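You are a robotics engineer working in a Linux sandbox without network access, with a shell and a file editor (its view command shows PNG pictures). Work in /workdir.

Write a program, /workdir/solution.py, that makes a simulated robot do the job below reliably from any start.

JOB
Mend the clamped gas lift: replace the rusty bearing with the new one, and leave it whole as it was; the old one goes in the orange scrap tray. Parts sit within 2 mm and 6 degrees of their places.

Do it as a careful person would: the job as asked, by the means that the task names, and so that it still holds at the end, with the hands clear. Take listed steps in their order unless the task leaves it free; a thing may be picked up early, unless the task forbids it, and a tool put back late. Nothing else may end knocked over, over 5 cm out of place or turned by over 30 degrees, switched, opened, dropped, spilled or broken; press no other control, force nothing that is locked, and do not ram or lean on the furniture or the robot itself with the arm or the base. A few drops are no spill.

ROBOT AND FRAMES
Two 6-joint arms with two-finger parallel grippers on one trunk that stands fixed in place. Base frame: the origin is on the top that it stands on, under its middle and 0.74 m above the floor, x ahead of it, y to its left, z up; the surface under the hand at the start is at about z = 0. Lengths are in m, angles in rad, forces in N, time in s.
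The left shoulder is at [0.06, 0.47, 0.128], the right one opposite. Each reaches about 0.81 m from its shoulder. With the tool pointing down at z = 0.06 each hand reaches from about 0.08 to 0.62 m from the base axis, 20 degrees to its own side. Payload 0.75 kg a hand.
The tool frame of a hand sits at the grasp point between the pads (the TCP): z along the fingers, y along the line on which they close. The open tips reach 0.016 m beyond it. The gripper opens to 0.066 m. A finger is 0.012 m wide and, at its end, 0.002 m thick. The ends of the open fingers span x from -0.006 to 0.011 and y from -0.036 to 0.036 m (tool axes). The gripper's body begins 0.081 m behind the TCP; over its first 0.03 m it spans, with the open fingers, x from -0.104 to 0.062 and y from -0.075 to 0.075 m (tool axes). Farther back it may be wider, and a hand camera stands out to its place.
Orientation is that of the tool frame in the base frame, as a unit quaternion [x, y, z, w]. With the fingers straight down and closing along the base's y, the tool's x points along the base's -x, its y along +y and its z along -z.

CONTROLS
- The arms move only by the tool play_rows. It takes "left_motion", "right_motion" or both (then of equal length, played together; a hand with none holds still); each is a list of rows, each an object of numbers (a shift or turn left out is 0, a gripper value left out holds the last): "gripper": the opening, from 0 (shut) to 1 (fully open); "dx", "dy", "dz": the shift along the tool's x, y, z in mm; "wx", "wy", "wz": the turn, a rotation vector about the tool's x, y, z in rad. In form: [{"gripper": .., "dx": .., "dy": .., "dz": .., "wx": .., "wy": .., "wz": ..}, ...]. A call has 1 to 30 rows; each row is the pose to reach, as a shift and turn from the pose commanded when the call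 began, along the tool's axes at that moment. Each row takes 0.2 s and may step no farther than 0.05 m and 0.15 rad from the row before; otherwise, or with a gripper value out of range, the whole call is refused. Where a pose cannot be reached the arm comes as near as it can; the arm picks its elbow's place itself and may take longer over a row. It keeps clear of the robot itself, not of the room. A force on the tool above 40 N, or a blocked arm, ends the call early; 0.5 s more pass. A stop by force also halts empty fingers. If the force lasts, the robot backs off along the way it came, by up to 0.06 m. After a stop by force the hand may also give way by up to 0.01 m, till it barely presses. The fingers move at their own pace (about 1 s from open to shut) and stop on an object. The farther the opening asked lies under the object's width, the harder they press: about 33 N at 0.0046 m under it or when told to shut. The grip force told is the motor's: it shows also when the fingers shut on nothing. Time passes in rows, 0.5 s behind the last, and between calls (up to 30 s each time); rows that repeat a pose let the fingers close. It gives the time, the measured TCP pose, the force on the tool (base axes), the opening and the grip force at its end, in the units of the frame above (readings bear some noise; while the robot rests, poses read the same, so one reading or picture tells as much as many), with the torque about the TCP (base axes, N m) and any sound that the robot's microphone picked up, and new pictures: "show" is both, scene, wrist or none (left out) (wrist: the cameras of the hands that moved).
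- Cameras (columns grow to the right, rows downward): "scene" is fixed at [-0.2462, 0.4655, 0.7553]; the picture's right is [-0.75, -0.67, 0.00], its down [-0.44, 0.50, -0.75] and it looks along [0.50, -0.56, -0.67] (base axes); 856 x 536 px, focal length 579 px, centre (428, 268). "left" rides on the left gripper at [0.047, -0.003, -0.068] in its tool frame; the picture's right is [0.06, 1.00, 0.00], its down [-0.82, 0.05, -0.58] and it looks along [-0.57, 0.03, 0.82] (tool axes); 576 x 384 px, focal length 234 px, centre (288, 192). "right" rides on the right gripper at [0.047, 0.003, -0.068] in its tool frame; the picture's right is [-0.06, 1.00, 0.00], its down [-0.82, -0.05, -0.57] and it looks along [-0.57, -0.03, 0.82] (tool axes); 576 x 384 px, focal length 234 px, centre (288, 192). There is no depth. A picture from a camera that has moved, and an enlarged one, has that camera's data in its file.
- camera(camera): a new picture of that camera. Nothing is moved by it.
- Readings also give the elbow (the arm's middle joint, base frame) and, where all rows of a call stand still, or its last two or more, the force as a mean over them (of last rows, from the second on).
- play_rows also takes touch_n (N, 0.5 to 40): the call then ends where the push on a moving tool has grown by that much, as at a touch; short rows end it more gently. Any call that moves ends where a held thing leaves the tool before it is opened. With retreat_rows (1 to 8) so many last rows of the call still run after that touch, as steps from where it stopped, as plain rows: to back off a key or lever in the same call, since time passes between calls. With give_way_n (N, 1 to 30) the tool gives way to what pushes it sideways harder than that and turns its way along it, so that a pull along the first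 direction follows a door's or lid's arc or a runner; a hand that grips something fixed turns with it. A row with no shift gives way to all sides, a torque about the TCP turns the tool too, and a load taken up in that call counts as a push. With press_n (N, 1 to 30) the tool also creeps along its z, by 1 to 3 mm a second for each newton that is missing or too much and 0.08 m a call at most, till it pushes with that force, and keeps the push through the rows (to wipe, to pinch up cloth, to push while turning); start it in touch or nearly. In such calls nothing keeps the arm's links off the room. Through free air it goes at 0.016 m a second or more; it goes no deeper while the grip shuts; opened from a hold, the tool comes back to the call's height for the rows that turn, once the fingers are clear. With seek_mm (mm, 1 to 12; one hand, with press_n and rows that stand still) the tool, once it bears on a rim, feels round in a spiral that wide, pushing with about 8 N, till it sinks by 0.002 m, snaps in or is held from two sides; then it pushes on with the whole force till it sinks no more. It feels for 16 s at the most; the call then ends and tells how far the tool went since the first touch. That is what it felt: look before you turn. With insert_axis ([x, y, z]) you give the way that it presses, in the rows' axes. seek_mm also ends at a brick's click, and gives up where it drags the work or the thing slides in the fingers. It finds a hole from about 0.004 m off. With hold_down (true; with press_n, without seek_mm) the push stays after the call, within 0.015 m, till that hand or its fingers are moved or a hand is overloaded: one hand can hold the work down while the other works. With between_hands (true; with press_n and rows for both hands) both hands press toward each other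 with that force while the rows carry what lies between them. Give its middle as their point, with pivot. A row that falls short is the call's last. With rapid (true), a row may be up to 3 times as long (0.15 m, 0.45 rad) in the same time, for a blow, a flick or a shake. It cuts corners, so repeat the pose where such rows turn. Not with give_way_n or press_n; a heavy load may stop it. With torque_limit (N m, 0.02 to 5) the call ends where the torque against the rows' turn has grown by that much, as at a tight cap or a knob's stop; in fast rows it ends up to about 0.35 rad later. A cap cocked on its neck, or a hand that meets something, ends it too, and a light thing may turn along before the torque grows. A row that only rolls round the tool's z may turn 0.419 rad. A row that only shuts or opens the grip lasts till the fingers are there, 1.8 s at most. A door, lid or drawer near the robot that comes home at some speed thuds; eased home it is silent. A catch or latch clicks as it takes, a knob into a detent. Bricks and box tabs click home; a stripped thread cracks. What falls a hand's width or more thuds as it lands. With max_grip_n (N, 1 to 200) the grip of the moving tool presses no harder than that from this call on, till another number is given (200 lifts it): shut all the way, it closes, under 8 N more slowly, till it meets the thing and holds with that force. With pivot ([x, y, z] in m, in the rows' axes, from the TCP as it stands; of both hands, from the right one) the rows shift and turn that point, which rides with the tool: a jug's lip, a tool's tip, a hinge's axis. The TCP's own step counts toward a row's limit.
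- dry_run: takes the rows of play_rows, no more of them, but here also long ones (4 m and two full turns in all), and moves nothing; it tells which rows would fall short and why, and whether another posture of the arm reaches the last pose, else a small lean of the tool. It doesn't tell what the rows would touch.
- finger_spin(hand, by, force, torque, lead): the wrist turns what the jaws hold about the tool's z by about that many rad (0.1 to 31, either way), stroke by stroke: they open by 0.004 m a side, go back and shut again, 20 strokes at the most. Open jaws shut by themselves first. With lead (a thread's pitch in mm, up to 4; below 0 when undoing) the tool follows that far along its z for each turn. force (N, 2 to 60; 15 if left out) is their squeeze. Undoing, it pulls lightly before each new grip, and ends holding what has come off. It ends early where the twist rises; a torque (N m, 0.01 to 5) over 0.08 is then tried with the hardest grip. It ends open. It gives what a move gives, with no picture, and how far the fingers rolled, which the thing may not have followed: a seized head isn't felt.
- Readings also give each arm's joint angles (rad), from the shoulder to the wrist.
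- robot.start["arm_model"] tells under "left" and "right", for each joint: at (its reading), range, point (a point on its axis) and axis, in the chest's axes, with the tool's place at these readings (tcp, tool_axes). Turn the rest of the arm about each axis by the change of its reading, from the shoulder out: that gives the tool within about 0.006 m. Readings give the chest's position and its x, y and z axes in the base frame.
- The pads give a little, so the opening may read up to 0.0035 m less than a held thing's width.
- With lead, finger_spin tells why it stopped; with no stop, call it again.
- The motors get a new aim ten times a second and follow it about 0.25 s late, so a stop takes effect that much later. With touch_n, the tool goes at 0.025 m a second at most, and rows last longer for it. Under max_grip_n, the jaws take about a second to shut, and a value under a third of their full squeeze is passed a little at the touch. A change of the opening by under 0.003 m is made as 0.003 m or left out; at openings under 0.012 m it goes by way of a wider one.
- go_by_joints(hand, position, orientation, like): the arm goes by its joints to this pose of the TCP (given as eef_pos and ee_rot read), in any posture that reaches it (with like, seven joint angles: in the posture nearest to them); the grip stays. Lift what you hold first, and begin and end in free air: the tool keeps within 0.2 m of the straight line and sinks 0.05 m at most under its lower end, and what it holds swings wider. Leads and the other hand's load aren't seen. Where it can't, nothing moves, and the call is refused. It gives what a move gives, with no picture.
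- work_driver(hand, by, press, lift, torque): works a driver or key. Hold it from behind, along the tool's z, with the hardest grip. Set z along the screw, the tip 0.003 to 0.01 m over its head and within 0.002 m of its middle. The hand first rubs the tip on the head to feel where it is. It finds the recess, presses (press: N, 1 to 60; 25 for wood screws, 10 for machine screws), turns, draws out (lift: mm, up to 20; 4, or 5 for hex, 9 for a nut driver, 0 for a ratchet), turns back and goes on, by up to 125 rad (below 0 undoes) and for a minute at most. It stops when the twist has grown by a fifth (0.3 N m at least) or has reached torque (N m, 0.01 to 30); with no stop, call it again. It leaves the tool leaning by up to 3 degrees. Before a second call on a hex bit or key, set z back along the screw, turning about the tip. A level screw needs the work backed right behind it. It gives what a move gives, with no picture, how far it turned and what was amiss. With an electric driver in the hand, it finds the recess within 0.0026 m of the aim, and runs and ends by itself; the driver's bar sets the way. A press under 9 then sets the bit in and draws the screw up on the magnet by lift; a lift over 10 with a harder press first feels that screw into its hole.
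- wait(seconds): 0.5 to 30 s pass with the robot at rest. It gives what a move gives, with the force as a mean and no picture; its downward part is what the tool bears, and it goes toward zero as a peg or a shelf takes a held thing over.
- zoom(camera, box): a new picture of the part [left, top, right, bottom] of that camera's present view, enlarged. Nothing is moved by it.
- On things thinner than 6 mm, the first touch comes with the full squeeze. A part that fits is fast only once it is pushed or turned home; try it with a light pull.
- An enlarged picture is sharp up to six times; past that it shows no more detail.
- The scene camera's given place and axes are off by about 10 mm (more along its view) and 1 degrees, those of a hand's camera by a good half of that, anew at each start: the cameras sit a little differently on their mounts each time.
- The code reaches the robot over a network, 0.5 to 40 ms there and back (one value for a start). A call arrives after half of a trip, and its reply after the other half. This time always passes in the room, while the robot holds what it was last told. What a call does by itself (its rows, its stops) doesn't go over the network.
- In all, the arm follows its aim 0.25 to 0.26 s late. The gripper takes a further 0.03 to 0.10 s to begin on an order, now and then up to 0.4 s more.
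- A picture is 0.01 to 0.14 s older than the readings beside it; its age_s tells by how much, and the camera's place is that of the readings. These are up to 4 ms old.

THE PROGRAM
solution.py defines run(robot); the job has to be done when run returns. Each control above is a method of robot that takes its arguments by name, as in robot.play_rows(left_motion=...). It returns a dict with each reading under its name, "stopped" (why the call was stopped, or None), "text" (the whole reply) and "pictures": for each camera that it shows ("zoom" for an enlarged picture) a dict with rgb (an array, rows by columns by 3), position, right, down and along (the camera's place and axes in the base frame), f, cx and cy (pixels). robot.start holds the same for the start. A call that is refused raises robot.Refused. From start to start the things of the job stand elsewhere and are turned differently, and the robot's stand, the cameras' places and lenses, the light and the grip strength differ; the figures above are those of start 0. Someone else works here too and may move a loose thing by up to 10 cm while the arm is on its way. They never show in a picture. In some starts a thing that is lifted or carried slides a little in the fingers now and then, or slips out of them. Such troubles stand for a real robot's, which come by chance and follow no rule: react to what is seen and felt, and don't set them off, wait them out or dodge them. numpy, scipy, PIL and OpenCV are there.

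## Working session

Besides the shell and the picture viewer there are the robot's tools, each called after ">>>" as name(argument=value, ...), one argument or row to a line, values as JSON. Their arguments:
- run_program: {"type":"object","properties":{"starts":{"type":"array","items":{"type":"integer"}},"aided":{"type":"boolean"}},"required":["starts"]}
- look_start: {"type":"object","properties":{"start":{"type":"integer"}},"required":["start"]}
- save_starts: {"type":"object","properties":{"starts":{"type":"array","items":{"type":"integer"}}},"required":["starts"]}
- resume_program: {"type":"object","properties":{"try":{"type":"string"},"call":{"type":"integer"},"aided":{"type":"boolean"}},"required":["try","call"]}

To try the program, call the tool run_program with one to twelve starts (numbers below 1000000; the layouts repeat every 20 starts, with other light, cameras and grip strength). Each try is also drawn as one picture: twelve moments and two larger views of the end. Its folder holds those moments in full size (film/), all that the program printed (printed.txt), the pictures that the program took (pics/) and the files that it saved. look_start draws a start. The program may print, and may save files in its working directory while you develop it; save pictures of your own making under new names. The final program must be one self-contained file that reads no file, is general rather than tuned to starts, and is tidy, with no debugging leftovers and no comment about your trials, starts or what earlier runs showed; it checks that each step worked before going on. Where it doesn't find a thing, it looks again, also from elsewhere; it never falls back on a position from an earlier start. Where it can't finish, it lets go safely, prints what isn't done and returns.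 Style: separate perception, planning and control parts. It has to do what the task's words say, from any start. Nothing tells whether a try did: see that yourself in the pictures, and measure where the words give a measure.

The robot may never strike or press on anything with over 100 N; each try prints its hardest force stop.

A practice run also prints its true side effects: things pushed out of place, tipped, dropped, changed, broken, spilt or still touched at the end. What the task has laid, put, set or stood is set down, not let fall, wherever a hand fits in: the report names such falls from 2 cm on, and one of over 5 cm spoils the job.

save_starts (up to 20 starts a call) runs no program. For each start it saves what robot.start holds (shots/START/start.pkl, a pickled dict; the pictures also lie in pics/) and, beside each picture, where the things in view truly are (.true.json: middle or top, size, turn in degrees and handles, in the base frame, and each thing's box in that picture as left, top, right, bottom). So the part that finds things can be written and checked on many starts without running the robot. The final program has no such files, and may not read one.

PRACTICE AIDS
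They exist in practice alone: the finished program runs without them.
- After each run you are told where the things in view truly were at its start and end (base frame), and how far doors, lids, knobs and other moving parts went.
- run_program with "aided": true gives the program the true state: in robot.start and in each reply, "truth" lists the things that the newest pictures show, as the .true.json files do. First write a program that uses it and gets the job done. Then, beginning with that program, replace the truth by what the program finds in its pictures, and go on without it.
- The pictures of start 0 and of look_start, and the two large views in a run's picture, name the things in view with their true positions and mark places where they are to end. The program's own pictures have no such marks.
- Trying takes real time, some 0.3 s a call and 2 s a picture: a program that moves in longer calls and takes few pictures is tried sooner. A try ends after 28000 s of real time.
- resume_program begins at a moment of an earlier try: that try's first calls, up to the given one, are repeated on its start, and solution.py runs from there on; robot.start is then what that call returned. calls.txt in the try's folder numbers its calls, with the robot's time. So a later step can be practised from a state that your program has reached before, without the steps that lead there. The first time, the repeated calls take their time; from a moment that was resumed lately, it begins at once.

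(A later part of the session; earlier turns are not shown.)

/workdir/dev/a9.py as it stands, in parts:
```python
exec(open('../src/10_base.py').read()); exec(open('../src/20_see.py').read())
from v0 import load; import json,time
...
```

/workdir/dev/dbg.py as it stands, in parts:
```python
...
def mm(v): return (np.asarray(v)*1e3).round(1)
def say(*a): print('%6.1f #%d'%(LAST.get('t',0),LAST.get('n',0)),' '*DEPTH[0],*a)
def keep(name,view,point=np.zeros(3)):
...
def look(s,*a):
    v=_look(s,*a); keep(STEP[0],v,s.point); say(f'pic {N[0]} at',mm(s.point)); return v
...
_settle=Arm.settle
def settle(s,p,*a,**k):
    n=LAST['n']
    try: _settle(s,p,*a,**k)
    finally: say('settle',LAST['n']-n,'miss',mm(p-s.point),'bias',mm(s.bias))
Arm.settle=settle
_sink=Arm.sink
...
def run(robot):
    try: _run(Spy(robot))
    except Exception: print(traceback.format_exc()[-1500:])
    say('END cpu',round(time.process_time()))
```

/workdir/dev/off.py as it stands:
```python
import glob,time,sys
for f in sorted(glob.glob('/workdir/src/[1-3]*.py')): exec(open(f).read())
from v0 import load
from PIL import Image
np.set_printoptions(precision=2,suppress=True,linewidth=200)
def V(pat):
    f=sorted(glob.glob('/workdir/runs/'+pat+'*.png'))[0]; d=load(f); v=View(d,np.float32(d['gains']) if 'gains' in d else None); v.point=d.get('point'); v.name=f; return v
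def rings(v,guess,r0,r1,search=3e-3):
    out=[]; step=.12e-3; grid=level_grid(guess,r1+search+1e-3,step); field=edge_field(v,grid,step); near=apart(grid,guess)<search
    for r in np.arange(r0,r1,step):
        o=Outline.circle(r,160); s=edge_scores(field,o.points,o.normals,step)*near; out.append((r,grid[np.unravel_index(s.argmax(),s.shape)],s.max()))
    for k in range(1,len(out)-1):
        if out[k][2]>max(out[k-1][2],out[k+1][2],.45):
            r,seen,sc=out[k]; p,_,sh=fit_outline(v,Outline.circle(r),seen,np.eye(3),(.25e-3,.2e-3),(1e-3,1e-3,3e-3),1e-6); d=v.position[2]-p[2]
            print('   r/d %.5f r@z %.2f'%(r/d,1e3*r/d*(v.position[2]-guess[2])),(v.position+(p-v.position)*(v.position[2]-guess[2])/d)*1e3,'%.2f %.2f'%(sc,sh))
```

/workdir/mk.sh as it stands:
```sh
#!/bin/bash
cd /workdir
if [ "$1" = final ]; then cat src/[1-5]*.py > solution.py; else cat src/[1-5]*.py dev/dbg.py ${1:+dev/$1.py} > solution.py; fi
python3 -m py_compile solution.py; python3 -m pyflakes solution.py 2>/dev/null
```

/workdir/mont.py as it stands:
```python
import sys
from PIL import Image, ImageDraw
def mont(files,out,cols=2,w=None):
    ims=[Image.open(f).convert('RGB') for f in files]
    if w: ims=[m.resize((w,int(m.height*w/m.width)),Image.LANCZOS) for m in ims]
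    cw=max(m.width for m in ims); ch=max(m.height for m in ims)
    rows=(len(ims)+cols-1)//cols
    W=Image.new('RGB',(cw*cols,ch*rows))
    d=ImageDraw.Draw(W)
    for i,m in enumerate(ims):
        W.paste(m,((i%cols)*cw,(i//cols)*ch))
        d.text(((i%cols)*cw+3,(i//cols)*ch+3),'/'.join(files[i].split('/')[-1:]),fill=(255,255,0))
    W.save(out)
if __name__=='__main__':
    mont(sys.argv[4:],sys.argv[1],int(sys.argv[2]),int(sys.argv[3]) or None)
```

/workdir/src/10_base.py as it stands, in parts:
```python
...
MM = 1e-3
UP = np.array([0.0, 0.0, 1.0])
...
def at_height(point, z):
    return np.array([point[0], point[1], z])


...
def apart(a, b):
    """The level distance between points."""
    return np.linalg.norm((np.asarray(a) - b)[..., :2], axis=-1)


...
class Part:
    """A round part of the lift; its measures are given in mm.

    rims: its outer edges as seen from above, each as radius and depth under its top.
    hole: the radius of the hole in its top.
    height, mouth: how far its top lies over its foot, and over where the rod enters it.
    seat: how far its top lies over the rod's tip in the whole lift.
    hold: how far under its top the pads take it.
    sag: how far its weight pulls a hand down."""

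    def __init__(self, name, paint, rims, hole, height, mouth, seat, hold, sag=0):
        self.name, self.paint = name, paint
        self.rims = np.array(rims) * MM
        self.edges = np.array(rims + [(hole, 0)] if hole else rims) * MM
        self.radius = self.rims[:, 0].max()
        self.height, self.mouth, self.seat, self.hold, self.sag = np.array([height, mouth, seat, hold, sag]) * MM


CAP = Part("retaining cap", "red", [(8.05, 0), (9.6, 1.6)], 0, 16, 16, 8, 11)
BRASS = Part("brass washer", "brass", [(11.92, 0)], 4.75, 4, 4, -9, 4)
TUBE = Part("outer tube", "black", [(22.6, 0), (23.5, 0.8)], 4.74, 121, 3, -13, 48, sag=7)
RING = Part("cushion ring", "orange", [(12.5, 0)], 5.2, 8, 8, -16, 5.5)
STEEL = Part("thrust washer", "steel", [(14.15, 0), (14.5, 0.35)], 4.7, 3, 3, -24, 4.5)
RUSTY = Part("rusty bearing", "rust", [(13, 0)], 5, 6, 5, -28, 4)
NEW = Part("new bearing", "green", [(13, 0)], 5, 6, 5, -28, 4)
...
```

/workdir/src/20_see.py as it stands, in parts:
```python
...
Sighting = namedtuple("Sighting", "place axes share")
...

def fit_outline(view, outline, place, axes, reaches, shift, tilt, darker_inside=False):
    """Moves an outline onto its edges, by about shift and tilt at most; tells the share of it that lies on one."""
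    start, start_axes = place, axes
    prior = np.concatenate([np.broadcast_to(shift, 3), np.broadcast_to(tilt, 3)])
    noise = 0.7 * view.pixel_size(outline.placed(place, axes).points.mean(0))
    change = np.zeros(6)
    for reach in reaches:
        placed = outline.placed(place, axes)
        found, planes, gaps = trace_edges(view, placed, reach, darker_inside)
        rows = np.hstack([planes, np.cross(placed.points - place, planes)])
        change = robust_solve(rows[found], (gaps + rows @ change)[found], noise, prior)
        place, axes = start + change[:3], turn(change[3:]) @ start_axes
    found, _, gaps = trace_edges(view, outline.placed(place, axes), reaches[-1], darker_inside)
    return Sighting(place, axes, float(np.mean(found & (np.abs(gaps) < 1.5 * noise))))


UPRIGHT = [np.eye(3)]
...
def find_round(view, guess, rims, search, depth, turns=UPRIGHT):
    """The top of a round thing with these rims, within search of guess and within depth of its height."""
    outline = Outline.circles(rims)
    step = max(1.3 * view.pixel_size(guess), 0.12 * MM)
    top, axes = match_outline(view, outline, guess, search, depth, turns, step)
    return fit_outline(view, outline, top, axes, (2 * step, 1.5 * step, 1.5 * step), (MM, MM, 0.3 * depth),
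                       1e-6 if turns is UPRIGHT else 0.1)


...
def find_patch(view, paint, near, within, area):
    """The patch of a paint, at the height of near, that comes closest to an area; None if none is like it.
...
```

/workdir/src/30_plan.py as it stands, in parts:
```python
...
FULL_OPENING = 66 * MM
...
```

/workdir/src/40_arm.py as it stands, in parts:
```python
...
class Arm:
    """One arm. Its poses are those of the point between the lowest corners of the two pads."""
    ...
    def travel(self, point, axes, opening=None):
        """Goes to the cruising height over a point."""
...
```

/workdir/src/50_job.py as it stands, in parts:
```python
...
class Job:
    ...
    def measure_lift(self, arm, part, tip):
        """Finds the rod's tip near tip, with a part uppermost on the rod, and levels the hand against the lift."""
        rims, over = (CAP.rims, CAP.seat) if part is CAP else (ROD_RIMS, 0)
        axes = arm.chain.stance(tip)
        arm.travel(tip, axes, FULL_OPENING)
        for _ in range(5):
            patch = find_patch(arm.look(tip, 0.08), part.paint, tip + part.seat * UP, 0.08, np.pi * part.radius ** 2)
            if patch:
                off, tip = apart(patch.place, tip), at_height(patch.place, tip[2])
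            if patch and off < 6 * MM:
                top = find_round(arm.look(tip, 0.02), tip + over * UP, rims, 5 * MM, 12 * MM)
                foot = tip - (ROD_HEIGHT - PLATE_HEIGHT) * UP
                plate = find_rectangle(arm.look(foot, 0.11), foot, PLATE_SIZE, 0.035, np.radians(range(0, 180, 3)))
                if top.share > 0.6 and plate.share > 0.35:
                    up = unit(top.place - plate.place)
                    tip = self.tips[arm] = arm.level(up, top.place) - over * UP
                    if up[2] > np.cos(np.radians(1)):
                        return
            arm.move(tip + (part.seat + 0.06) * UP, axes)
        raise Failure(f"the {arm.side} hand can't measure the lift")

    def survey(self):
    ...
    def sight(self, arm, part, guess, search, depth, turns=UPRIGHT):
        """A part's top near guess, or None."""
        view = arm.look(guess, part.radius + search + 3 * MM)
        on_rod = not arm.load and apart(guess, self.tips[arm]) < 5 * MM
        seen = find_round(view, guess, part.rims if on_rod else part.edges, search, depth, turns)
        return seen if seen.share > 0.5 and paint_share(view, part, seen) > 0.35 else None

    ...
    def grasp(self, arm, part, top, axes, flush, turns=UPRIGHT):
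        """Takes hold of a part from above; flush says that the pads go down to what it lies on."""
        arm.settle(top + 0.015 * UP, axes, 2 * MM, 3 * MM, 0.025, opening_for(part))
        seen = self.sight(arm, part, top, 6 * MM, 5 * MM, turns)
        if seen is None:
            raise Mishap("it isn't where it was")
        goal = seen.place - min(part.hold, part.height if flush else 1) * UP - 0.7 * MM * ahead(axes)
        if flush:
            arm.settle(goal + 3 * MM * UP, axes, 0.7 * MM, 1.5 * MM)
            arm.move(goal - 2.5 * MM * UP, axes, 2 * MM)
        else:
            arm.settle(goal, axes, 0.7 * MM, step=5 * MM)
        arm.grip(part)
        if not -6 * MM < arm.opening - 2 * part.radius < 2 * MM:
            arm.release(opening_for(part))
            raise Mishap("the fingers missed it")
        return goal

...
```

```bash
cd /workdir && ls runs/ | tail -8; ls runs/014_start0 | head -120; cat runs/014_start0/printed.txt | cut -c1-170 | head -330
```

```text
010_start2
011_start2
012_start2
013_start2
014_start0
014_start1
014_start2
014_start3
001_wake.json
001_wake.png
002_wake.json
002_wake.png
003_wake.json
003_wake.png
004_wake.json
004_wake.png
005_measure_board.json
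005_measure_board.png
006_level_on_board.json
006_level_on_board.png
007_level_on_board.json
007_level_on_board.png
008_survey.json
008_survey.png
009_survey.json
009_survey.png
010_survey.json
010_survey.png
011_measure_lift_retaining.json
011_measure_lift_retaining.png
012_measure_lift_retaining.json
012_measure_lift_retaining.png
013_measure_lift_retaining.json
013_measure_lift_retaining.png
014_measure_lift_retaining.json
014_measure_lift_retaining.png
015_survey.json
015_survey.png
016_grasp_retaining.json
016_grasp_retaining.png
017_take_off_retaining.json
017_take_off_retaining.png
018_set_down.json
018_set_down.png
019_grasp_brass.json
019_grasp_brass.png
020_take_off_brass.json
020_take_off_brass.png
021_set_down.json
021_set_down.png
022_grasp_outer.json
022_grasp_outer.png
023_take_off_outer.json
023_take_off_outer.png
024_set_down.json
024_set_down.png
025_grasp_cushion.json
025_grasp_cushion.png
026_take_off_cushion.json
026_take_off_cushion.png
027_set_down.json
027_set_down.png
028_grasp_thrust.json
028_grasp_thrust.png
029_take_off_thrust.json
029_take_off_thrust.png
030_set_down.json
030_set_down.png
031_measure_lift_rusty.json
031_measure_lift_rusty.png
032_measure_lift_rusty.json
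032_measure_lift_rusty.png
033_measure_lift_rusty.json
033_measure_lift_rusty.png
034_measure_lift_rusty.json
034_measure_lift_rusty.png
035_measure_lift_rusty.json
035_measure_lift_rusty.png
036_measure_lift_rusty.json
036_measure_lift_rusty.png
037_measure_lift_rusty.json
037_measure_lift_rusty.png
038_grasp_rusty.json
038_grasp_rusty.png
039_take_off_rusty.json
039_take_off_rusty.png
calls.txt
film
film.png
pics
printed.txt
solution.py
   0.0 #0  SURVEY 
   0.0 #0   WAKE left
   2.0 #1          T new bearing [0.23, -0.131, 0.01] tilt 0
   2.0 #1          T outer tube [0.25, 0.05, 0.133] tilt 0
   2.0 #1          T brass washer [0.25, 0.05, 0.196] tilt 0
   2.0 #1          T retaining cap [0.25, 0.05, 0.207] tilt 0
   4.8 #2          T orange scrap tray [0.119, 0.151, 0.014] tilt 0
   4.8 #3    pic 1 at [359.6 469.3 119.9]
   4.8 #4    pic 2 at [359.6 469.3 119.9]
   4.8 #4    find_fingers  -> <[350.8 473.5 145.9] tilt 140.0 sh 0.95>
   7.1 #5   WAKE right
  12.6 #8    pic 3 at [ 359.8 -471.4  120.2]
  12.6 #9    pic 4 at [ 359.8 -471.4  120.2]
  12.6 #9    find_fingers  -> <[ 356.5 -473.9  126.7] tilt 150.3 sh 1.00>
  12.6 #9   SPOT right
  12.6 #9    find_lift  -> <[240.  63. 207.] tilt 0.0 sh 0.83>
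  12.6 #9   spot  -> <[240.  63. 207.] tilt 0.0 sh 0.83>
  12.6 #9   MEASURE_BOARD 
  12.6 #9    SPOT right
  12.6 #9     find_patch  -> <[ 221.7 -146.4    6. ] tilt 0.0 sh 0.87>
  12.6 #9    spot  -> <[ 221.7 -146.4    6. ] tilt 0.0 sh 0.87>
  18.0 #10          T leaflet [0.475, -0.024, 0.133] tilt 0
  18.0 #11    pic 5 at [ 221.8 -147.5  249.3]
  18.0 #11    find_patch  -> <[ 217.5 -177.3    6. ] tilt 0.0 sh 0.86>
  18.0 #12    stance right [ 217.5 -177.3   86. ] 0.066 -> az82
  19.7 #13    LEVEL_ON_BOARD az82
  22.1 #15     pic 6 at [ 217.9 -177.8   86.2]
  22.1 #15     find_rectangle  -> <[ 226.8 -172.    -2.2] tilt 3.5 sh 1.00>
  22.1 #15     level [0. 0. 0.] -> [ 1.251 -3.234  0.   ]
  23.4 #17     pic 7 at [ 232.6 -170.5   79.2]
  23.4 #17     find_rectangle  -> <[ 231.8 -168.7   -0.3] tilt 0.3 sh 1.00>
  23.4 #17     level [ 1.124 -3.285  0.   ] -> [ 1.215 -3.048  0.   ]
  23.4 #17    level_on_board  -> True
  26.0 #19   pic 8 at [ 231.3 -170.7  246.4]
  29.4 #21   pic 9 at [ 346.6 -382.2  249.2]
  32.2 #23   pic 10 at [ 345.8 -558.3  249.6]
  32.2 #23   MEASURE_LIFT right retaining cap [240.  63. 207.]
  38.6 #25    pic 11 at [240.6  61.8 255.2]
  38.6 #25    find_patch  -> <[253.7  41.9 215. ] tilt 0.0 sh 0.88>
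  40.0 #27    pic 12 at [255.6  42.3 273.9]
  40.0 #27    find_patch  -> <[254.5  40.5 215. ] tilt 0.0 sh 0.75>
  40.0 #28    pic 13 at [255.7  42.2 273.9]
  40.0 #28    find_round [254.5  40.5 215. ] 0.005 0.012 -> <[254.2  40.1 204.8] tilt 0.0 sh 1.00>
  40.0 #29    pic 14 at [255.7  42.2 273.9]
  40.0 #29    find_rectangle  -> <[254.1  38.5  -1.1] tilt 0.7 sh 0.70>
  40.0 #29    level [ 1.998 -2.392  0.   ] -> [ 2.439 -2.415  0.   ]
  40.0 #30   pic 15 at [255.8  42.3 273.9]
  40.0 #30  TAKE_OFF right retaining cap
  42.0 #31   GRASP right retaining cap [254.3  40.8 204.9] az89 False
  43.3 #32    settle 1 miss [-0.3 -1.5  2.5] bias [-0.1 -0.4  1.2]
  43.3 #33    pic 16 at [254.7  41.7 217.5]
  43.3 #33    find_round [254.3  40.8 204.9] 0.006 0.005 -> <[254.4  40.1 205.4] tilt 0.0 sh 0.98>
  43.3 #33    paint_share  -> 1.000
  52.2 #40    settle 7 miss [-0.3  0.2 -3.5] bias [-0.3 -0.  -0.5]
  53.4 #41    grip 17.3 33.4 at [254.3  39.9 197.8]
  53.4 #41   grasp  -> [254.4  39.4 194.4]
  55.1 #42   !! play_rows {'heard': 'pop'}
  55.1 #42         T retaining cap [0.25, 0.051, 0.213] tilt 0
  55.1 #43   pic 17 at [254.6  40.1 204.1]
  55.1 #43   find_round [254.5  40.6 215. ] 0.005 0.005 -> <[254.6  40.9 212.5] tilt 0.0 sh 0.62>
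  55.1 #43   paint_share  -> 1.000
  55.1 #43   check_grip right -> [ 4.7 -0.  -7. ]
  55.1 #43  LAY_ASIDE right retaining cap
  55.1 #44   stance right [ 409.8 -470.     9.7] 0.028 retaining cap -> az20
  61.6 #45         T retaining cap [0.413, -0.47, 0.254] tilt 1
  61.6 #45   SET_DOWN right [ 409.8 -470.    -6.3] az20
  64.5 #46          T retaining cap [0.409, -0.473, 0.014] tilt 1
  64.5 #46    settle 1 miss [ 0.9  0.5 -0.1] bias [-0.   0.2 -0.5]
  66.0 #47          T retaining cap [0.41, -0.474, 0.009] tilt 1
  67.6 #48          T retaining cap [0.414, -0.474, 0.009] tilt 2
  69.7 #49          T retaining cap [0.414, -0.474, 0.008] tilt 0
  69.7 #49    sink False off [ 4.7 -0.2 31. ] at [ 414.5 -470.2    4.7] F [-1.5, 0.7, 7.2]
  74.0 #53    pic 18 at [ 414.1 -469.9   43.5]
  74.0 #53    find_round [ 414.5 -470.2   15.7] 0.008 0.010 -> <[ 413.6 -471.5   11. ] tilt 0.0 sh 0.98>
  74.0 #53    paint_share  -> 1.000
  74.0 #53  TAKE_OFF right brass washer
  81.8 #55   GRASP right brass washer [254.3  40.8 187.9] az89 True
  83.2 #56    settle 1 miss [-0.2 -0.7  2.9] bias [-0.1 -0.1  1. ]
  83.2 #57          T thrust washer [0.25, 0.05, 0.181] tilt 0
  83.2 #57    pic 19 at [254.7  41.2 200.2]
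  83.2 #57    find_round [254.3  40.8 187.9] 0.006 0.005 -> <[254.5  40.  188.5] tilt 0.0 sh 0.76>
  83.2 #57    paint_share  -> 1.000
  85.6 #59    settle 2 miss [ 0.5 -0.4  0.4] bias [ 0.2 -0.4  1.3]
  88.2 #61    grip 22.7 33.4 at [254.5  39.8 186.6]
  88.2 #61   grasp  -> [254.5  39.3 184.5]
  90.4 #62         T brass washer [0.25, 0.05, 0.219] tilt 0
  90.4 #63   pic 20 at [254.2  38.9 210.2]
  90.4 #63   find_round [254.   39.4 214. ] 0.005 0.005 -> <[254.3  39.7 213.6] tilt 0.0 sh 0.83>
  90.4 #63   paint_share  -> 1.000
  90.4 #63   check_grip right -> [ 2.4  0.1 -2.5]
  90.4 #63  LAY_ASIDE right brass washer
  90.4 #64   stance right [ 404.8 -525.    -2.3] 0.033 brass washer -> az11
  97.1 #65         T brass washer [0.407, -0.528, 0.256] tilt 1
  97.1 #65   SET_DOWN right [ 404.8 -525.    -6.3] az11
 100.0 #66          T brass washer [0.408, -0.53, 0.01] tilt 1
 101.2 #67          T brass washer [0.404, -0.53, 0.008] tilt 2
 101.2 #67    settle 2 miss [ 0.4 -0.   1. ] bias [-1.2 -0.2  1.3]
 102.7 #68          T brass washer [0.403, -0.53, 0.004] tilt 2
 104.2 #69          T brass washer [0.405, -0.529, 0.003] tilt 1
 106.4 #70          T brass washer [0.407, -0.53, 0.002] tilt 0
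 106.4 #70    sink False off [ 2.8 -0.  30. ] at [ 407.6 -525.    -1.3] F [-3.9, 0.7, 9.7]
 110.4 #74    pic 21 at [ 406.4 -526.7   32.1]
 110.4 #74    find_round [ 407.6 -525.     2.7] 0.008 0.010 -> <[ 407.1 -525.9    1.4] tilt 0.0 sh 0.78>
 110.4 #74    paint_share  -> 1.000
 110.4 #74  TAKE_OFF right outer tube
 118.6 #76   GRASP right outer tube [254.3  40.8 183.9] az89 False
 120.2 #77    settle 1 miss [0.1 0.1 2.6] bias [-1.2 -0.2  2.5]
 120.2 #78    pic 22 at [254.3  40.2 196.3]
 120.2 #78    find_round [254.3  40.8 183.9] 0.006 0.005 -> <[254.5  40.  185.4] tilt 0.0 sh 0.82>
 120.2 #78    paint_share  -> 1.000
 129.5 #84    settle 6 miss [-0.2  0.5  0.4] bias [0.1 0.  1.2]
 130.6 #85    grip 48.1 32.7 at [254.6  38.9 137.3]
 130.6 #85   grasp  -> [254.5  39.3 137.4]
 135.3 #86         T outer tube [0.25, 0.05, 0.284] tilt 0
 135.3 #87         T thrust washer [0.25, 0.05, 0.182] tilt 0
 135.3 #87         T cushion ring [0.25, 0.05, 0.187] tilt 0
 135.3 #87   pic 23 at [254.4  39.8 287.8]
 135.3 #87   find_round [254.2  40.  335.7] 0.005 0.005 -> <[254.5  41.1 336.3] tilt 0.0 sh 0.53>
 135.3 #87   paint_share  -> 0.917
 135.3 #87   check_grip right -> [ 24.9   0.1 -41.6]
 135.3 #87  LAY_ASIDE right outer tube
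 135.3 #88   stance right [ 549.8 -470.   114.7] 0.056 outer tube -> az20
 142.3 #89         T outer tube [0.552, -0.47, 0.299] tilt 1
 143.2 #90         T outer tube [0.552, -0.469, 0.301] tilt 1
 143.2 #90   SET_DOWN right [ 549.8 -470.    -6.3] az20
 146.2 #91          T outer tube [0.551, -0.469, 0.076] tilt 1
 147.3 #92          T outer tube [0.55, -0.469, 0.072] tilt 1
 147.3 #92    settle 2 miss [ 1.9 -1.2 -1.1] bias [ 1.1 -0.6 -2.2]
 149.1 #93          T outer tube [0.551, -0.471, 0.069] tilt 1
 150.8 #94          T outer tube [0.553, -0.47, 0.066] tilt 1
 152.8 #95          T outer tube [0.553, -0.47, 0.061] tilt 1
 154.5 #96          T outer tube [0.554, -0.47, 0.061] tilt 0
 154.5 #96    sink False off [ 1.6 -0.5 26.9] at [ 551.4 -470.5   68.5] F [-0.3, -1.2, 0.9]
 156.1 #97          T outer tube [0.554, -0.471, 0.061] tilt 0
 159.8 #100    pic 24 at [ 551.8 -471.9  143.2]
 159.8 #100    find_round [ 551.4 -470.5  116.5] 0.008 0.010 -> <[ 552.  -470.9  116.7] tilt 0.0 sh 0.52>
 159.8 #100    paint_share  -> 1.000
 159.8 #100  TAKE_OFF right cushion ring
 168.0 #102   GRASP right cushion ring [254.3  40.8 180.9] az89 False
 170.7 #104    settle 2 miss [-1.  -0.3  1.5] bias [ 0.4 -0.9 -0.1]
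 170.7 #105    pic 25 at [255.5  40.6 194.5]
 170.7 #105    find_round [254.3  40.8 180.9] 0.006 0.005 -> <[254.4  39.6 182.5] tilt 0.0 sh 1.00>
 170.7 #105    paint_share  -> 1.000
 174.8 #108    settle 3 miss [-0.3  0.3 -0.1] bias [ 0.3 -1.2  0.8]
 176.0 #109          T thrust washer [0.25, 0.05, 0.181] tilt 1
 176.0 #109    grip 23.8 32.9 at [254.5  37.9 177. ]
 176.0 #109   grasp  -> [254.3  38.9 177. ]
 178.7 #110         T cushion ring [0.25, 0.05, 0.221] tilt 0
 178.7 #111   pic 26 at [254.7  38.1 211.6]
 178.7 #111   find_round [254.4  38.7 216.8] 0.005 0.005 -> <[254.7  40.2 217. ] tilt 0.0 sh 0.86>
 178.7 #111   paint_share  -> 1.000
 178.7 #111   check_grip right -> [ 4.5  0.  -3.6]
 178.7 #111  LAY_ASIDE right cushion ring
 178.7 #112   stance right [ 404.8 -415.     1.7] 0.034 cushion ring -> az29
 184.8 #113         T cushion ring [0.409, -0.414, 0.256] tilt 0
 184.8 #113   SET_DOWN right [ 404.8 -415.    -6.3] az29
 187.7 #114          T cushion ring [0.409, -0.417, 0.013] tilt 1
 187.7 #114    settle 1 miss [-2.4  1.  -0.8] bias [-0.8 -0.9  0.6]
 189.5 #115          T cushion ring [0.407, -0.416, 0.01] tilt 1
 191.2 #116          T cushion ring [0.406, -0.417, 0.005] tilt 1
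 192.8 #117          T cushion ring [0.407, -0.417, 0.004] tilt 0
 194.7 #118          T cushion ring [0.408, -0.416, 0.004] tilt 0
 194.7 #118    sink False off [ 2.2 -0.1 28. ] at [ 407.  -415.1   -0.8] F [-9.6, -1.0, 13.4]
 198.7 #122    pic 27 at [ 407.5 -416.4   34.3]
 198.7 #122    find_round [ 407.  -415.1    4.7] 0.008 0.010 -> <[ 406.9 -415.6    4.4] tilt 0.0 sh 0.94>
 198.7 #122    paint_share  -> 1.000
 198.7 #122  TAKE_OFF right thrust washer
 206.4 #124   GRASP right thrust washer [254.3  40.8 172.9] az89 False
 207.9 #125    settle 1 miss [-0.5  0.4  0.5] bias [-1.  -0.8  0.7]
 207.9 #126    pic 28 at [254.6  39.7 187.5]
 207.9 #126    find_round [254.3  40.8 172.9] 0.006 0.005 -> <[254.1  39.8 174.5] tilt 0.0 sh 0.65>
 207.9 #126    paint_share  -> 1.000
 210.9 #128    settle 2 miss [-0.1 -0.1  0.1] bias [-1.2 -0.9  1.1]
 212.1 #129          T thrust washer [0.25, 0.05, 0.182] tilt 1
 212.1 #129    grip 27.8 33.4 at [254.2  39.1 170. ]
 212.1 #129   grasp  -> [254.1  39.1 170. ]
 215.0 #130         T thrust washer [0.248, 0.049, 0.218] tilt 0
 215.0 #131         T rusty bearing [0.25, 0.05, 0.177] tilt 1
 215.0 #131   pic 29 at [252.6  38.2 206.6]
 215.0 #131   find_round [252.4  38.6 210.9] 0.005 0.005 -> <[252.6  39.2 210.9] tilt 0.0 sh 0.78>
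 215.0 #131   paint_share  -> 1.000
 215.0 #131   check_grip right -> [ 3.  -0.  -3.3]
 215.0 #131  LAY_ASIDE right thrust washer
 215.0 #132         T thrust washer [0.248, 0.049, 0.218] tilt 1
 215.0 #132   stance right [ 459.8 -535.    -3.3] 0.038 thrust washer -> az11
 221.8 #133         T thrust washer [0.462, -0.538, 0.258] tilt 1
 222.6 #134   SET_DOWN right [ 459.8 -535.    -6.3] az11
 225.5 #135          T thrust washer [0.461, -0.539, 0.014] tilt 1
 225.5 #135    settle 1 miss [-0.8  0.1 -1.7] bias [-1.4 -0.8  0.5]
 227.1 #136          T thrust washer [0.459, -0.539, 0.009] tilt 1
 228.6 #137          T thrust washer [0.459, -0.539, 0.005] tilt 1
 230.2 #138          T thrust washer [0.462, -0.54, 0.004] tilt 1
 232.3 #139          T thrust washer [0.464, -0.54, 0.004] tilt 2
 232.3 #139    sink False off [ 3.9 -0.9 29.5] at [ 463.7 -535.9   -1.8] F [-0.5, 0.0, 6.3]
 233.5 #140          T thrust washer [0.464, -0.54, 0.002] tilt 0
 236.3 #143    pic 30 at [ 462.8 -538.2   29.9]
 236.3 #143    find_round [ 463.7 -535.9    1.2] 0.008 0.010 -> <[ 463.7 -537.2   -0.8] tilt 0.0 sh 0.60>
 236.3 #143    paint_share  -> 1.000
 240.0 #144  MEASURE_LIFT left rusty bearing [254.3  40.8 196.9]
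 245.0 #146         T thrust washer [0.25, 0.05, 0.172] tilt 1
 245.0 #146   pic 31 at [251.8  40.7 248.6]
 245.0 #146   find_patch  -> <[246.2  50.  168.9] tilt 0.0 sh 0.88>
 246.2 #148   pic 32 at [246.9  49.1 226.1]
 246.2 #148   find_patch  -> <[248.5  50.7 168.9] tilt 0.0 sh 0.85>
 246.2 #149   pic 33 at [246.9  49.1 226.1]
 246.2 #149   find_round [248.5  50.7 196.9] 0.005 0.012 -> <[249.7  53.4 211.2] tilt 0.0 sh 0.95>
 246.2 #150   pic 34 at [246.9  49.1 226.1]
 246.2 #150   find_rectangle  -> <[240.9  42.   12.4] tilt 3.9 sh 0.89>
 246.2 #150   level [0. 0. 0.] -> [ 3.295 -2.524  0.   ]
 247.8 #152   pic 35 at [250.2  54.  241.5]
 247.8 #152   find_patch  -> <[251.4  54.8 183.3] tilt 0.0 sh 0.96>
 247.8 #153   pic 36 at [250.2  54.  241.5]
 247.8 #153   find_round [251.4  54.8 211.3] 0.005 0.012 -> <[251.4  54.9 212.7] tilt 0.0 sh 0.97>
 247.8 #154   pic 37 at [250.2  54.  241.5]
 247.8 #154   find_rectangle  -> <[251.9  54.1  13.1] tilt 0.3 sh 0.89>
 247.8 #154   level [ 3.289 -2.467  0.   ] -> [ 3.542 -2.308  0.   ]
 247.8 #154  TAKE_OFF left rusty bearing
 249.6 #155   GRASP left rusty bearing [251.3  55.1 184.6] az-85 False
 251.0 #156    settle 1 miss [ 0.1 -0.4  1.3] bias [ 0.  -0.1  0.4]
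 251.0 #157    pic 38 at [250.8  54.6 198. ]
 251.0 #157    find_round [251.3  55.1 184.6] 0.006 0.005 -> <[253.   54.8 184.5] tilt 0.0 sh 0.95>
 251.0 #157    paint_share  -> 0.900
 259.8 #164    settle 7 miss [ 0.2 -0.1  0.9] bias [ 0.3 -0.4  3.3]
 260.9 #165          T thrust washer [0.25, 0.05, 0.171] tilt 2
 260.9 #165    grip 24.6 33.6 at [254.6  56.7 179.7]
 260.9 #165   grasp  -> [253.   55.5 180.5]
 264.3 #166         T rusty bearing [0.251, 0.048, 0.222] tilt 2
 264.3 #167   pic 39 at [253.3  53.5 224.9]
 264.3 #167   find_round [253.9  54.3 229. ] 0.005 0.005 -> <[253.3  53.6 230.1] tilt 0.0 sh 0.43>
Traceback (most recent call last):
  File "solution.py", line 1156, in run
    try: _run(Spy(robot))
         ~~~~^^^^^^^^^^^^
  File "solution.py", line 1080, in run
    Job(robot).run()
    ~~~~~~~~~~~~~~^^
  File "solution.py", line 1069, in run
    self.take_off(left, RUSTY)
    ~~~~~~~~~~~~~^^^^^^^^^^^^^
  File "solution.py", line 1108, in w
    try: r=fn(*a,**k)
           ~~^^^^^^^^
  File "solution.py", line 983, in take_off
    self.check_grip(arm)
    ~~~~~~~~~~~~~~~^^^^^
  File "solution.py", line 1108, in w
    try: r=fn(*a,**k)
           ~~^^^^^^^^
  File "solution.py", line 953, in check_grip
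    raise Mishap("it doesn't sit squarely in the fingers")
<run_path>.Mishap: it doesn't sit squarely in the fingers

 264.3 #167  END cpu 6
```

```bash
cd /workdir && sed -n 33,42p runs/014_start0/calls.txt | cut -c1-600; ls runs/014_start0/pics | head; cat dev/v0.py; cat dev/lay.py
```

```text
33 43.4 s zoom
34 45.4 s play_rows
35 46.5 s play_rows
36 47.7 s play_rows
37 48.8 s play_rows
38 49.9 s play_rows
39 51.1 s play_rows
40 52.2 s play_rows
41 53.4 s play_rows
42 55.1 s play_rows
000_left.json
000_left.png
000_right.json
000_right.png
000_scene.json
000_scene.png
003_left.json
003_left.png
004_zoom.json
004_zoom.png
import numpy as np, json, cv2
from PIL import Image
from scipy.spatial.transform import Rotation as Rot
from scipy.optimize import least_squares
from scipy import ndimage as ndi
np.set_printoptions(precision=4,suppress=True,linewidth=200)
def load(n):
    n=n[:-4] if n.endswith('.png') else n
    d={k:(np.array(v) if isinstance(v,list) else v) for k,v in json.load(open(n+'.json')).items()}
    d['rgb']=np.array(Image.open(n+'.png').convert('RGB')); return d
def camR(c): return Rot.from_matrix(np.c_[c['right'],c['down'],c['along']]).as_matrix()
def ray(c,uv):
    uv=np.asarray(uv,float); d=np.stack([(uv[...,0]-c['cx'])/c['f'],(uv[...,1]-c['cy'])/c['f'],np.ones(uv.shape[:-1])],-1)
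    return d@camR(c).T
def proj(c,p):
    d=(np.asarray(p)-c['position'])@camR(c)
    return np.stack([c['cx']+c['f']*d[...,0]/d[...,2],c['cy']+c['f']*d[...,1]/d[...,2]],-1)
import json,glob,numpy as np
def layout(i):
    T={}
    for f in glob.glob(f'/workdir/shots/{i}/pics/*.true.json'):
        for t in json.load(open(f))['things']:
            if 'centre' in t or t['name'] not in T: T[t['name']]=t
    return T
if __name__=='__main__':
  for i in range(20):
    T=layout(i)
    L=np.array(T['retaining cap']['centre'][:2]); B=L+[-.02,-.21]
    nb=T.get('new bearing'); tr=T.get('orange scrap tray'); lf=T.get('leaflet')
    print(i,L,'nb',None if nb is None else (((np.array(nb['centre'][:2])-B)*1e3).round(),nb['centre'][2],nb['tilt']),'tray',tr and ((tr.get('centre') or tr.get('top'))[:2],tr['yaw']),'leaf',lf and (lf['centre'][:2],lf['yaw']))
```

```bash
cd /workdir && grep -h "settle" runs/014_start*/printed.txt | cut -c1-120
```

```text
  43.3 #32    settle 1 miss [-0.3 -1.5  2.5] bias [-0.1 -0.4  1.2]
  52.2 #40    settle 7 miss [-0.3  0.2 -3.5] bias [-0.3 -0.  -0.5]
  64.5 #46    settle 1 miss [ 0.9  0.5 -0.1] bias [-0.   0.2 -0.5]
  83.2 #56    settle 1 miss [-0.2 -0.7  2.9] bias [-0.1 -0.1  1. ]
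  85.6 #59    settle 2 miss [ 0.5 -0.4  0.4] bias [ 0.2 -0.4  1.3]
 101.2 #67    settle 2 miss [ 0.4 -0.   1. ] bias [-1.2 -0.2  1.3]
 120.2 #77    settle 1 miss [0.1 0.1 2.6] bias [-1.2 -0.2  2.5]
 129.5 #84    settle 6 miss [-0.2  0.5  0.4] bias [0.1 0.  1.2]
 147.3 #92    settle 2 miss [ 1.9 -1.2 -1.1] bias [ 1.1 -0.6 -2.2]
 170.7 #104    settle 2 miss [-1.  -0.3  1.5] bias [ 0.4 -0.9 -0.1]
 174.8 #108    settle 3 miss [-0.3  0.3 -0.1] bias [ 0.3 -1.2  0.8]
 187.7 #114    settle 1 miss [-2.4  1.  -0.8] bias [-0.8 -0.9  0.6]
 207.9 #125    settle 1 miss [-0.5  0.4  0.5] bias [-1.  -0.8  0.7]
 210.9 #128    settle 2 miss [-0.1 -0.1  0.1] bias [-1.2 -0.9  1.1]
 225.5 #135    settle 1 miss [-0.8  0.1 -1.7] bias [-1.4 -0.8  0.5]
 251.0 #156    settle 1 miss [ 0.1 -0.4  1.3] bias [ 0.  -0.1  0.4]
 259.8 #164    settle 7 miss [ 0.2 -0.1  0.9] bias [ 0.3 -0.4  3.3]
  40.2 #32    settle 1 miss [0.7 0.1 0.1] bias [0.2 0.  0. ]
  44.8 #36    settle 3 miss [-0.3 -0.5  0.3] bias [0.3 0.2 0.6]
  55.7 #42    settle 1 miss [-1.3 -0.3 -1.3] bias [-0.1  0.1  0.2]
  75.2 #53    settle 1 miss [ 0.4 -1.2 -1.1] bias [-0.  -0.3 -0.2]
  78.1 #56    settle 2 miss [-0.   0.   0.5] bias [ 0.2 -0.2  0.3]
  91.3 #63    settle 1 miss [-0.9  0.8 -1.4] bias [-0.1 -0.  -0.1]
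 111.8 #74    settle 1 miss [ 0.9  0.2 -1.2] bias [ 0.2  0.1 -0.5]
 115.5 #76    settle 1 miss [ 0.2 -0.   0.5] bias [ 0.3  0.  -0.3]
  42.0 #32    settle 1 miss [ 0.5 -1.2  1.3] bias [ 0.2 -0.3  0.4]
  45.2 #35    settle 2 miss [ 0.4 -0.2  0.1] bias [ 0.6 -0.5  0.4]
  56.9 #41    settle 1 miss [-2.6 -0.4 -1.5] bias [-0.6 -0.6 -0. ]
  77.4 #52    settle 1 miss [0.2 1.  0.4] bias [-0.5 -0.3  0.1]
  78.8 #54    settle 1 miss [ 0.6 -0.3  0.8] bias [-0.3 -0.4  0.3]
  40.1 #30    settle 1 miss [-0.3 -0.4  1.3] bias [-0.1 -0.1  0.4]
  44.4 #34    settle 3 miss [0.4 0.2 0.2] bias [-0.1  0.1  1.5]
  57.2 #41    settle 2 miss [-0.1  0.2 -0.2] bias [-0.3  0.2  0.5]
  78.5 #53    settle 1 miss [ 0.7 -0.6  0.7] bias [-0.1  0.   0.7]
  84.5 #59    settle 5 miss [ 0.1  0.4 -0.6] bias [ 0.2 -0.   0.7]
  98.5 #66    settle 1 miss [-0.7  0.  -1.2] bias [-0.  -0.   0.4]
 120.9 #79    settle 2 miss [-1.2 -0.7 -2.1] bias [-0.3  0.   1. ]
 126.8 #83    settle 3 miss [-0.   0.6  0.5] bias [-0.3  0.4  0. ]
 143.9 #90    settle 2 miss [ 2.3 -1.2 -1.7] bias [ 1.2  0.3 -3.1]
 169.2 #104    settle 3 miss [0.3 0.1 1.9] bias [-0.3  0.4  1.7]
 172.1 #107    settle 2 miss [ 0.1 -0.1  0.4] bias [-0.4  0.1  0.7]
 185.0 #113    settle 1 miss [ 0.8  1.  -1.2] bias [-0.2  0.4  0.3]
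 205.7 #124    settle 1 miss [ 0.8 -0.1  0.8] bias [0.  0.4 0.6]
 214.3 #132    settle 7 miss [-0.5  1.2  2.6] bias [-0.7  0.5  0.1]
 227.8 #138    settle 1 miss [-0.5  1.  -1.9] bias [-0.9  0.8 -0.6]
 256.3 #160    settle 1 miss [-0.2  0.2 -0.4] bias [-0.   0.1 -0.1]
 259.2 #163    settle 2 miss [0.2 0.6 0.7] bias [-0.2  0.2  0.4]
```

```bash
cd /workdir/dev && cat > b1.py <<'E'
from off import *
for pat,g,r0,r1 in [('014_start0/039',[253.3,53.6,230.1],3,15),('014_start0/038',[253.,54.8,184.5],2,15),('014_start0/020',[254.3,39.7,213.6],3,14),('014_start0/021',[407.1,-525.9,1.4],3,14),('014_start0/023',[254.5,41.1,336.3],3,25),('014_start0/024',[552.,-470.9,116.7],3,25),('014_start0/030',[463.7,-537.2,-0.8],3,16),('014_start0/029',[252.6,39.2,210.9],3,16),('014_start0/017',[254.6,40.9,212.5],3,11)]:
    print(pat); rings(V(pat),np.array(g)*1e-3,r0*1e-3,r1*1e-3,1.5e-3)
E
python3 b1.py; cd ..; python3 mont.py m.png 4 400 runs/014_start0/{039,038,020,021,023,024,030,017}*.png
```

```text
014_start0/039
   r/d 0.05174 r@z 4.29 [253.36  54.03 230.1 ] 0.88 0.98
   r/d 0.05505 r@z 4.56 [253.33  53.66 230.1 ] 0.85 0.82
   r/d 0.15703 r@z 13.01 [253.32  53.59 230.1 ] 0.77 0.83
014_start0/038
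   r/d 0.12805 r@z 13.00 [253.01  54.85 184.5 ] 0.80 0.95
   r/d 0.13253 r@z 13.45 [253.07  55.33 184.5 ] 0.75 0.75
   r/d 0.13396 r@z 13.60 [253.14  55.55 184.5 ] 0.75 0.72
014_start0/020
   r/d 0.02983 r@z 3.14 [255.33  40.32 213.6 ] 0.60 0.53
   r/d 0.03305 r@z 3.48 [254.61  40.42 213.6 ] 0.91 1.00
   r/d 0.04147 r@z 4.36 [254.13  40.12 213.6 ] 0.84 0.68
   r/d 0.11173 r@z 11.75 [254.29  39.53 213.6 ] 0.73 0.65
014_start0/021
   r/d 0.03010 r@z 4.19 [ 407.18 -525.98    1.4 ] 0.83 1.00
   r/d 0.08562 r@z 11.92 [ 407.15 -525.93    1.4 ] 0.84 1.00
014_start0/023
   r/d 0.05616 r@z 3.37 [255.22  42.43 336.3 ] 0.71 0.50
   r/d 0.06471 r@z 3.88 [255.16  41.54 336.3 ] 0.62 0.46
   r/d 0.07228 r@z 4.34 [254.61  41.13 336.3 ] 0.88 0.96
   r/d 0.38210 r@z 22.93 [254.87  41.05 336.3 ] 0.80 0.70
014_start0/024
   r/d 0.03064 r@z 4.14 [ 552.07 -470.98  116.7 ] 0.83 0.92
   r/d 0.17305 r@z 23.37 [ 552.04 -470.93  116.7 ] 0.94 1.00
014_start0/030
   r/d 0.03003 r@z 4.18 [ 463.72 -537.21   -0.8 ] 0.77 0.98
   r/d 0.03176 r@z 4.42 [ 463.79 -537.5    -0.8 ] 0.63 0.73
   r/d 0.10282 r@z 14.32 [ 463.79 -537.42   -0.8 ] 0.59 0.62
014_start0/029
   r/d 0.03049 r@z 3.18 [253.88  40.12 210.9 ] 0.58 0.61
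   r/d 0.03670 r@z 3.82 [253.12  39.92 210.9 ] 0.47 0.51
   r/d 0.04232 r@z 4.41 [252.48  39.48 210.9 ] 0.77 0.77
   r/d 0.04496 r@z 4.68 [252.58  39.17 210.9 ] 0.74 1.00
   r/d 0.13575 r@z 14.15 [252.6   39.21 210.9 ] 0.76 0.90
014_start0/017
   r/d 0.08046 r@z 8.05 [254.59  40.87 212.5 ] 0.75 1.00
   r/d 0.09019 r@z 9.02 [254.75  41.87 212.5 ] 0.58 0.50
   r/d 0.09332 r@z 9.34 [254.64  40.97 212.5 ] 0.72 0.56
   r/d 0.09583 r@z 9.59 [254.88  41.05 212.5 ] 0.68 0.56
```

View /workdir/m.png

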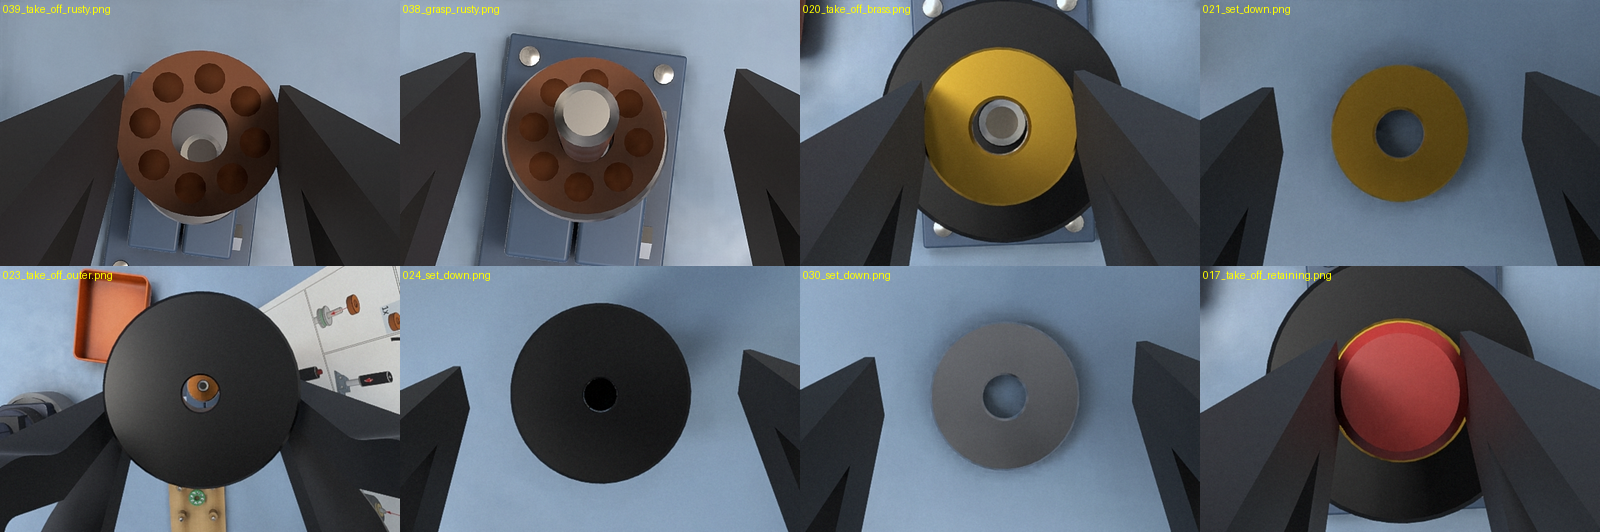

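```bash
cd /workdir && python3 - <<'E'
import re
def sub(f,a,b,n=1):
    s=open(f).read(); assert s.count(a)>=1,(f,a); open(f,'w').write(s.replace(a,b) if n==0 else s.replace(a,b,n))
f='src/10_base.py'
sub(f,"    hole: the radius of the hole in its top.\n","")
sub(f,"rims, hole, height","rims, height")
sub(f,"        self.edges = np.array(rims + [(hole, 0)] if hole else rims) * MM\n","")
sub(f,"(9.6, 1.6)], 0, 16","(9.6, 1.6)], 16")
sub(f,"[(11.92, 0)], 4.75, 4","[(11.6, 0), (11.95, 0.35)], 4")
sub(f,"(23.5, 0.8)], 4.74, 121","(23.5, 0.8)], 121")
sub(f,"[(12.5, 0)], 5.2, 8","[(12.5, 0)], 8")
sub(f,"(14.5, 0.35)], 4.7, 3","(14.5, 0.35)], 3")
sub(f,"[(13, 0)], 5, 6","[(13, 0)], 6",0)
f='src/20_see.py'
sub(f,"""def fit_outline(view, outline, place, axes, reaches, shift, tilt, darker_inside=False):
    \"\"\"Moves an outline onto its edges, by about shift and tilt at most; tells the share of it that lies on one.\"\"\"""",
"""def fit_outline(view, outline, place, axes, reaches, shift, tilt, darker_inside=False, layers=1):
    \"\"\"Moves an outline onto its edges, by about shift and tilt at most; tells the share of it that lies on one.

    Of an outline in several layers, such as the rims of a chamfer, any layer counts.\"\"\"""")
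sub(f,"    return Sighting(place, axes, float(np.mean(found & (np.abs(gaps) < 1.5 * noise))))","    on_edge = found & (np.abs(gaps) < 1.5 * noise)\n    return Sighting(place, axes, float(on_edge.reshape(layers, -1).any(0).mean()))")
sub(f,"1e-6 if turns is UPRIGHT else 0.1)","1e-6 if turns is UPRIGHT else 0.1, layers=len(rims))")
f='src/50_job.py'
sub(f,"""        on_rod = not arm.load and apart(guess, self.tips[arm]) < 5 * MM
        seen = find_round(view, guess, part.rims if on_rod else part.edges, search, depth, turns)
""","""        seen = find_round(view, guess, part.rims, search, depth, turns)
""")
sub(f,"arm.opening - 2 * part.radius < 2 * MM","arm.opening - 2 * part.radius < 4 * MM")
sub(f,"""        arm.travel(tip, axes, FULL_OPENING)
        for _ in range(5):
            patch = find_patch(arm.look(tip, 0.08), part.paint, tip + part.seat * UP, 0.08, np.pi * part.radius ** 2)
            if patch:
                off, tip = apart(patch.place, tip), at_height(patch.place, tip[2])
            if patch and off < 6 * MM:
""","""        arm.travel(tip, axes, FULL_OPENING)
        for _ in range(5):
            arm.move(tip + (part.seat + 0.07) * UP, axes)
            patch = find_patch(arm.look(tip, 0.08), part.paint, tip + part.seat * UP, 0.08, np.pi * part.radius ** 2)
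            if patch:
                off, tip = apart(patch.place, tip), at_height(patch.place, tip[2])
            if patch and off < 6 * MM:
""")
sub(f,"""                        return
            arm.move(tip + (part.seat + 0.06) * UP, axes)
""","""                        return
""")
f='dev/dbg.py'
sub(f,"def say(*a): print('%6.1f #%d'%(LAST.get('t',0),LAST.get('n',0)),' '*DEPTH[0],*a)","""LOG=open('log.txt','w',buffering=1)
_print=print
def say(*a): _print('%6.1f #%d'%(LAST.get('t',0),LAST.get('n',0)),' '*DEPTH[0],*a,file=LOG)
def print(*a): say('PRINT',*a); _print('%.0f'%LAST.get('t',0),*a)""")
sub(f,"""    n=LAST['n']
    try: _settle(s,p,*a,**k)
    finally: say('settle',LAST['n']-n,'miss',mm(p-s.point),'bias',mm(s.bias))
""","""    TRAIL[:]=[mm(p-s.point).tolist()]
    try: _settle(s,p,*a,**k)
    finally: say('settle',len(TRAIL)-1,str(TRAIL).replace(',',''),'bias',mm(s.bias))
TRAIL=[]
_move=Arm.move
def move(s,p,*a,**k):
    _move(s,p,*a,**k); TRAIL.append(mm(p-s.point).tolist())
Arm.move=move
""")
sub(f,"print(traceback.format_exc()[-1500:])\n    say('END cpu',round(time.process_time()))","say(traceback.format_exc()); print('EXC',STEP[0],traceback.format_exc()[-250:])\n    print('END cpu',round(time.process_time()))")
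E
./mk.sh
```

```text
(no output)
```

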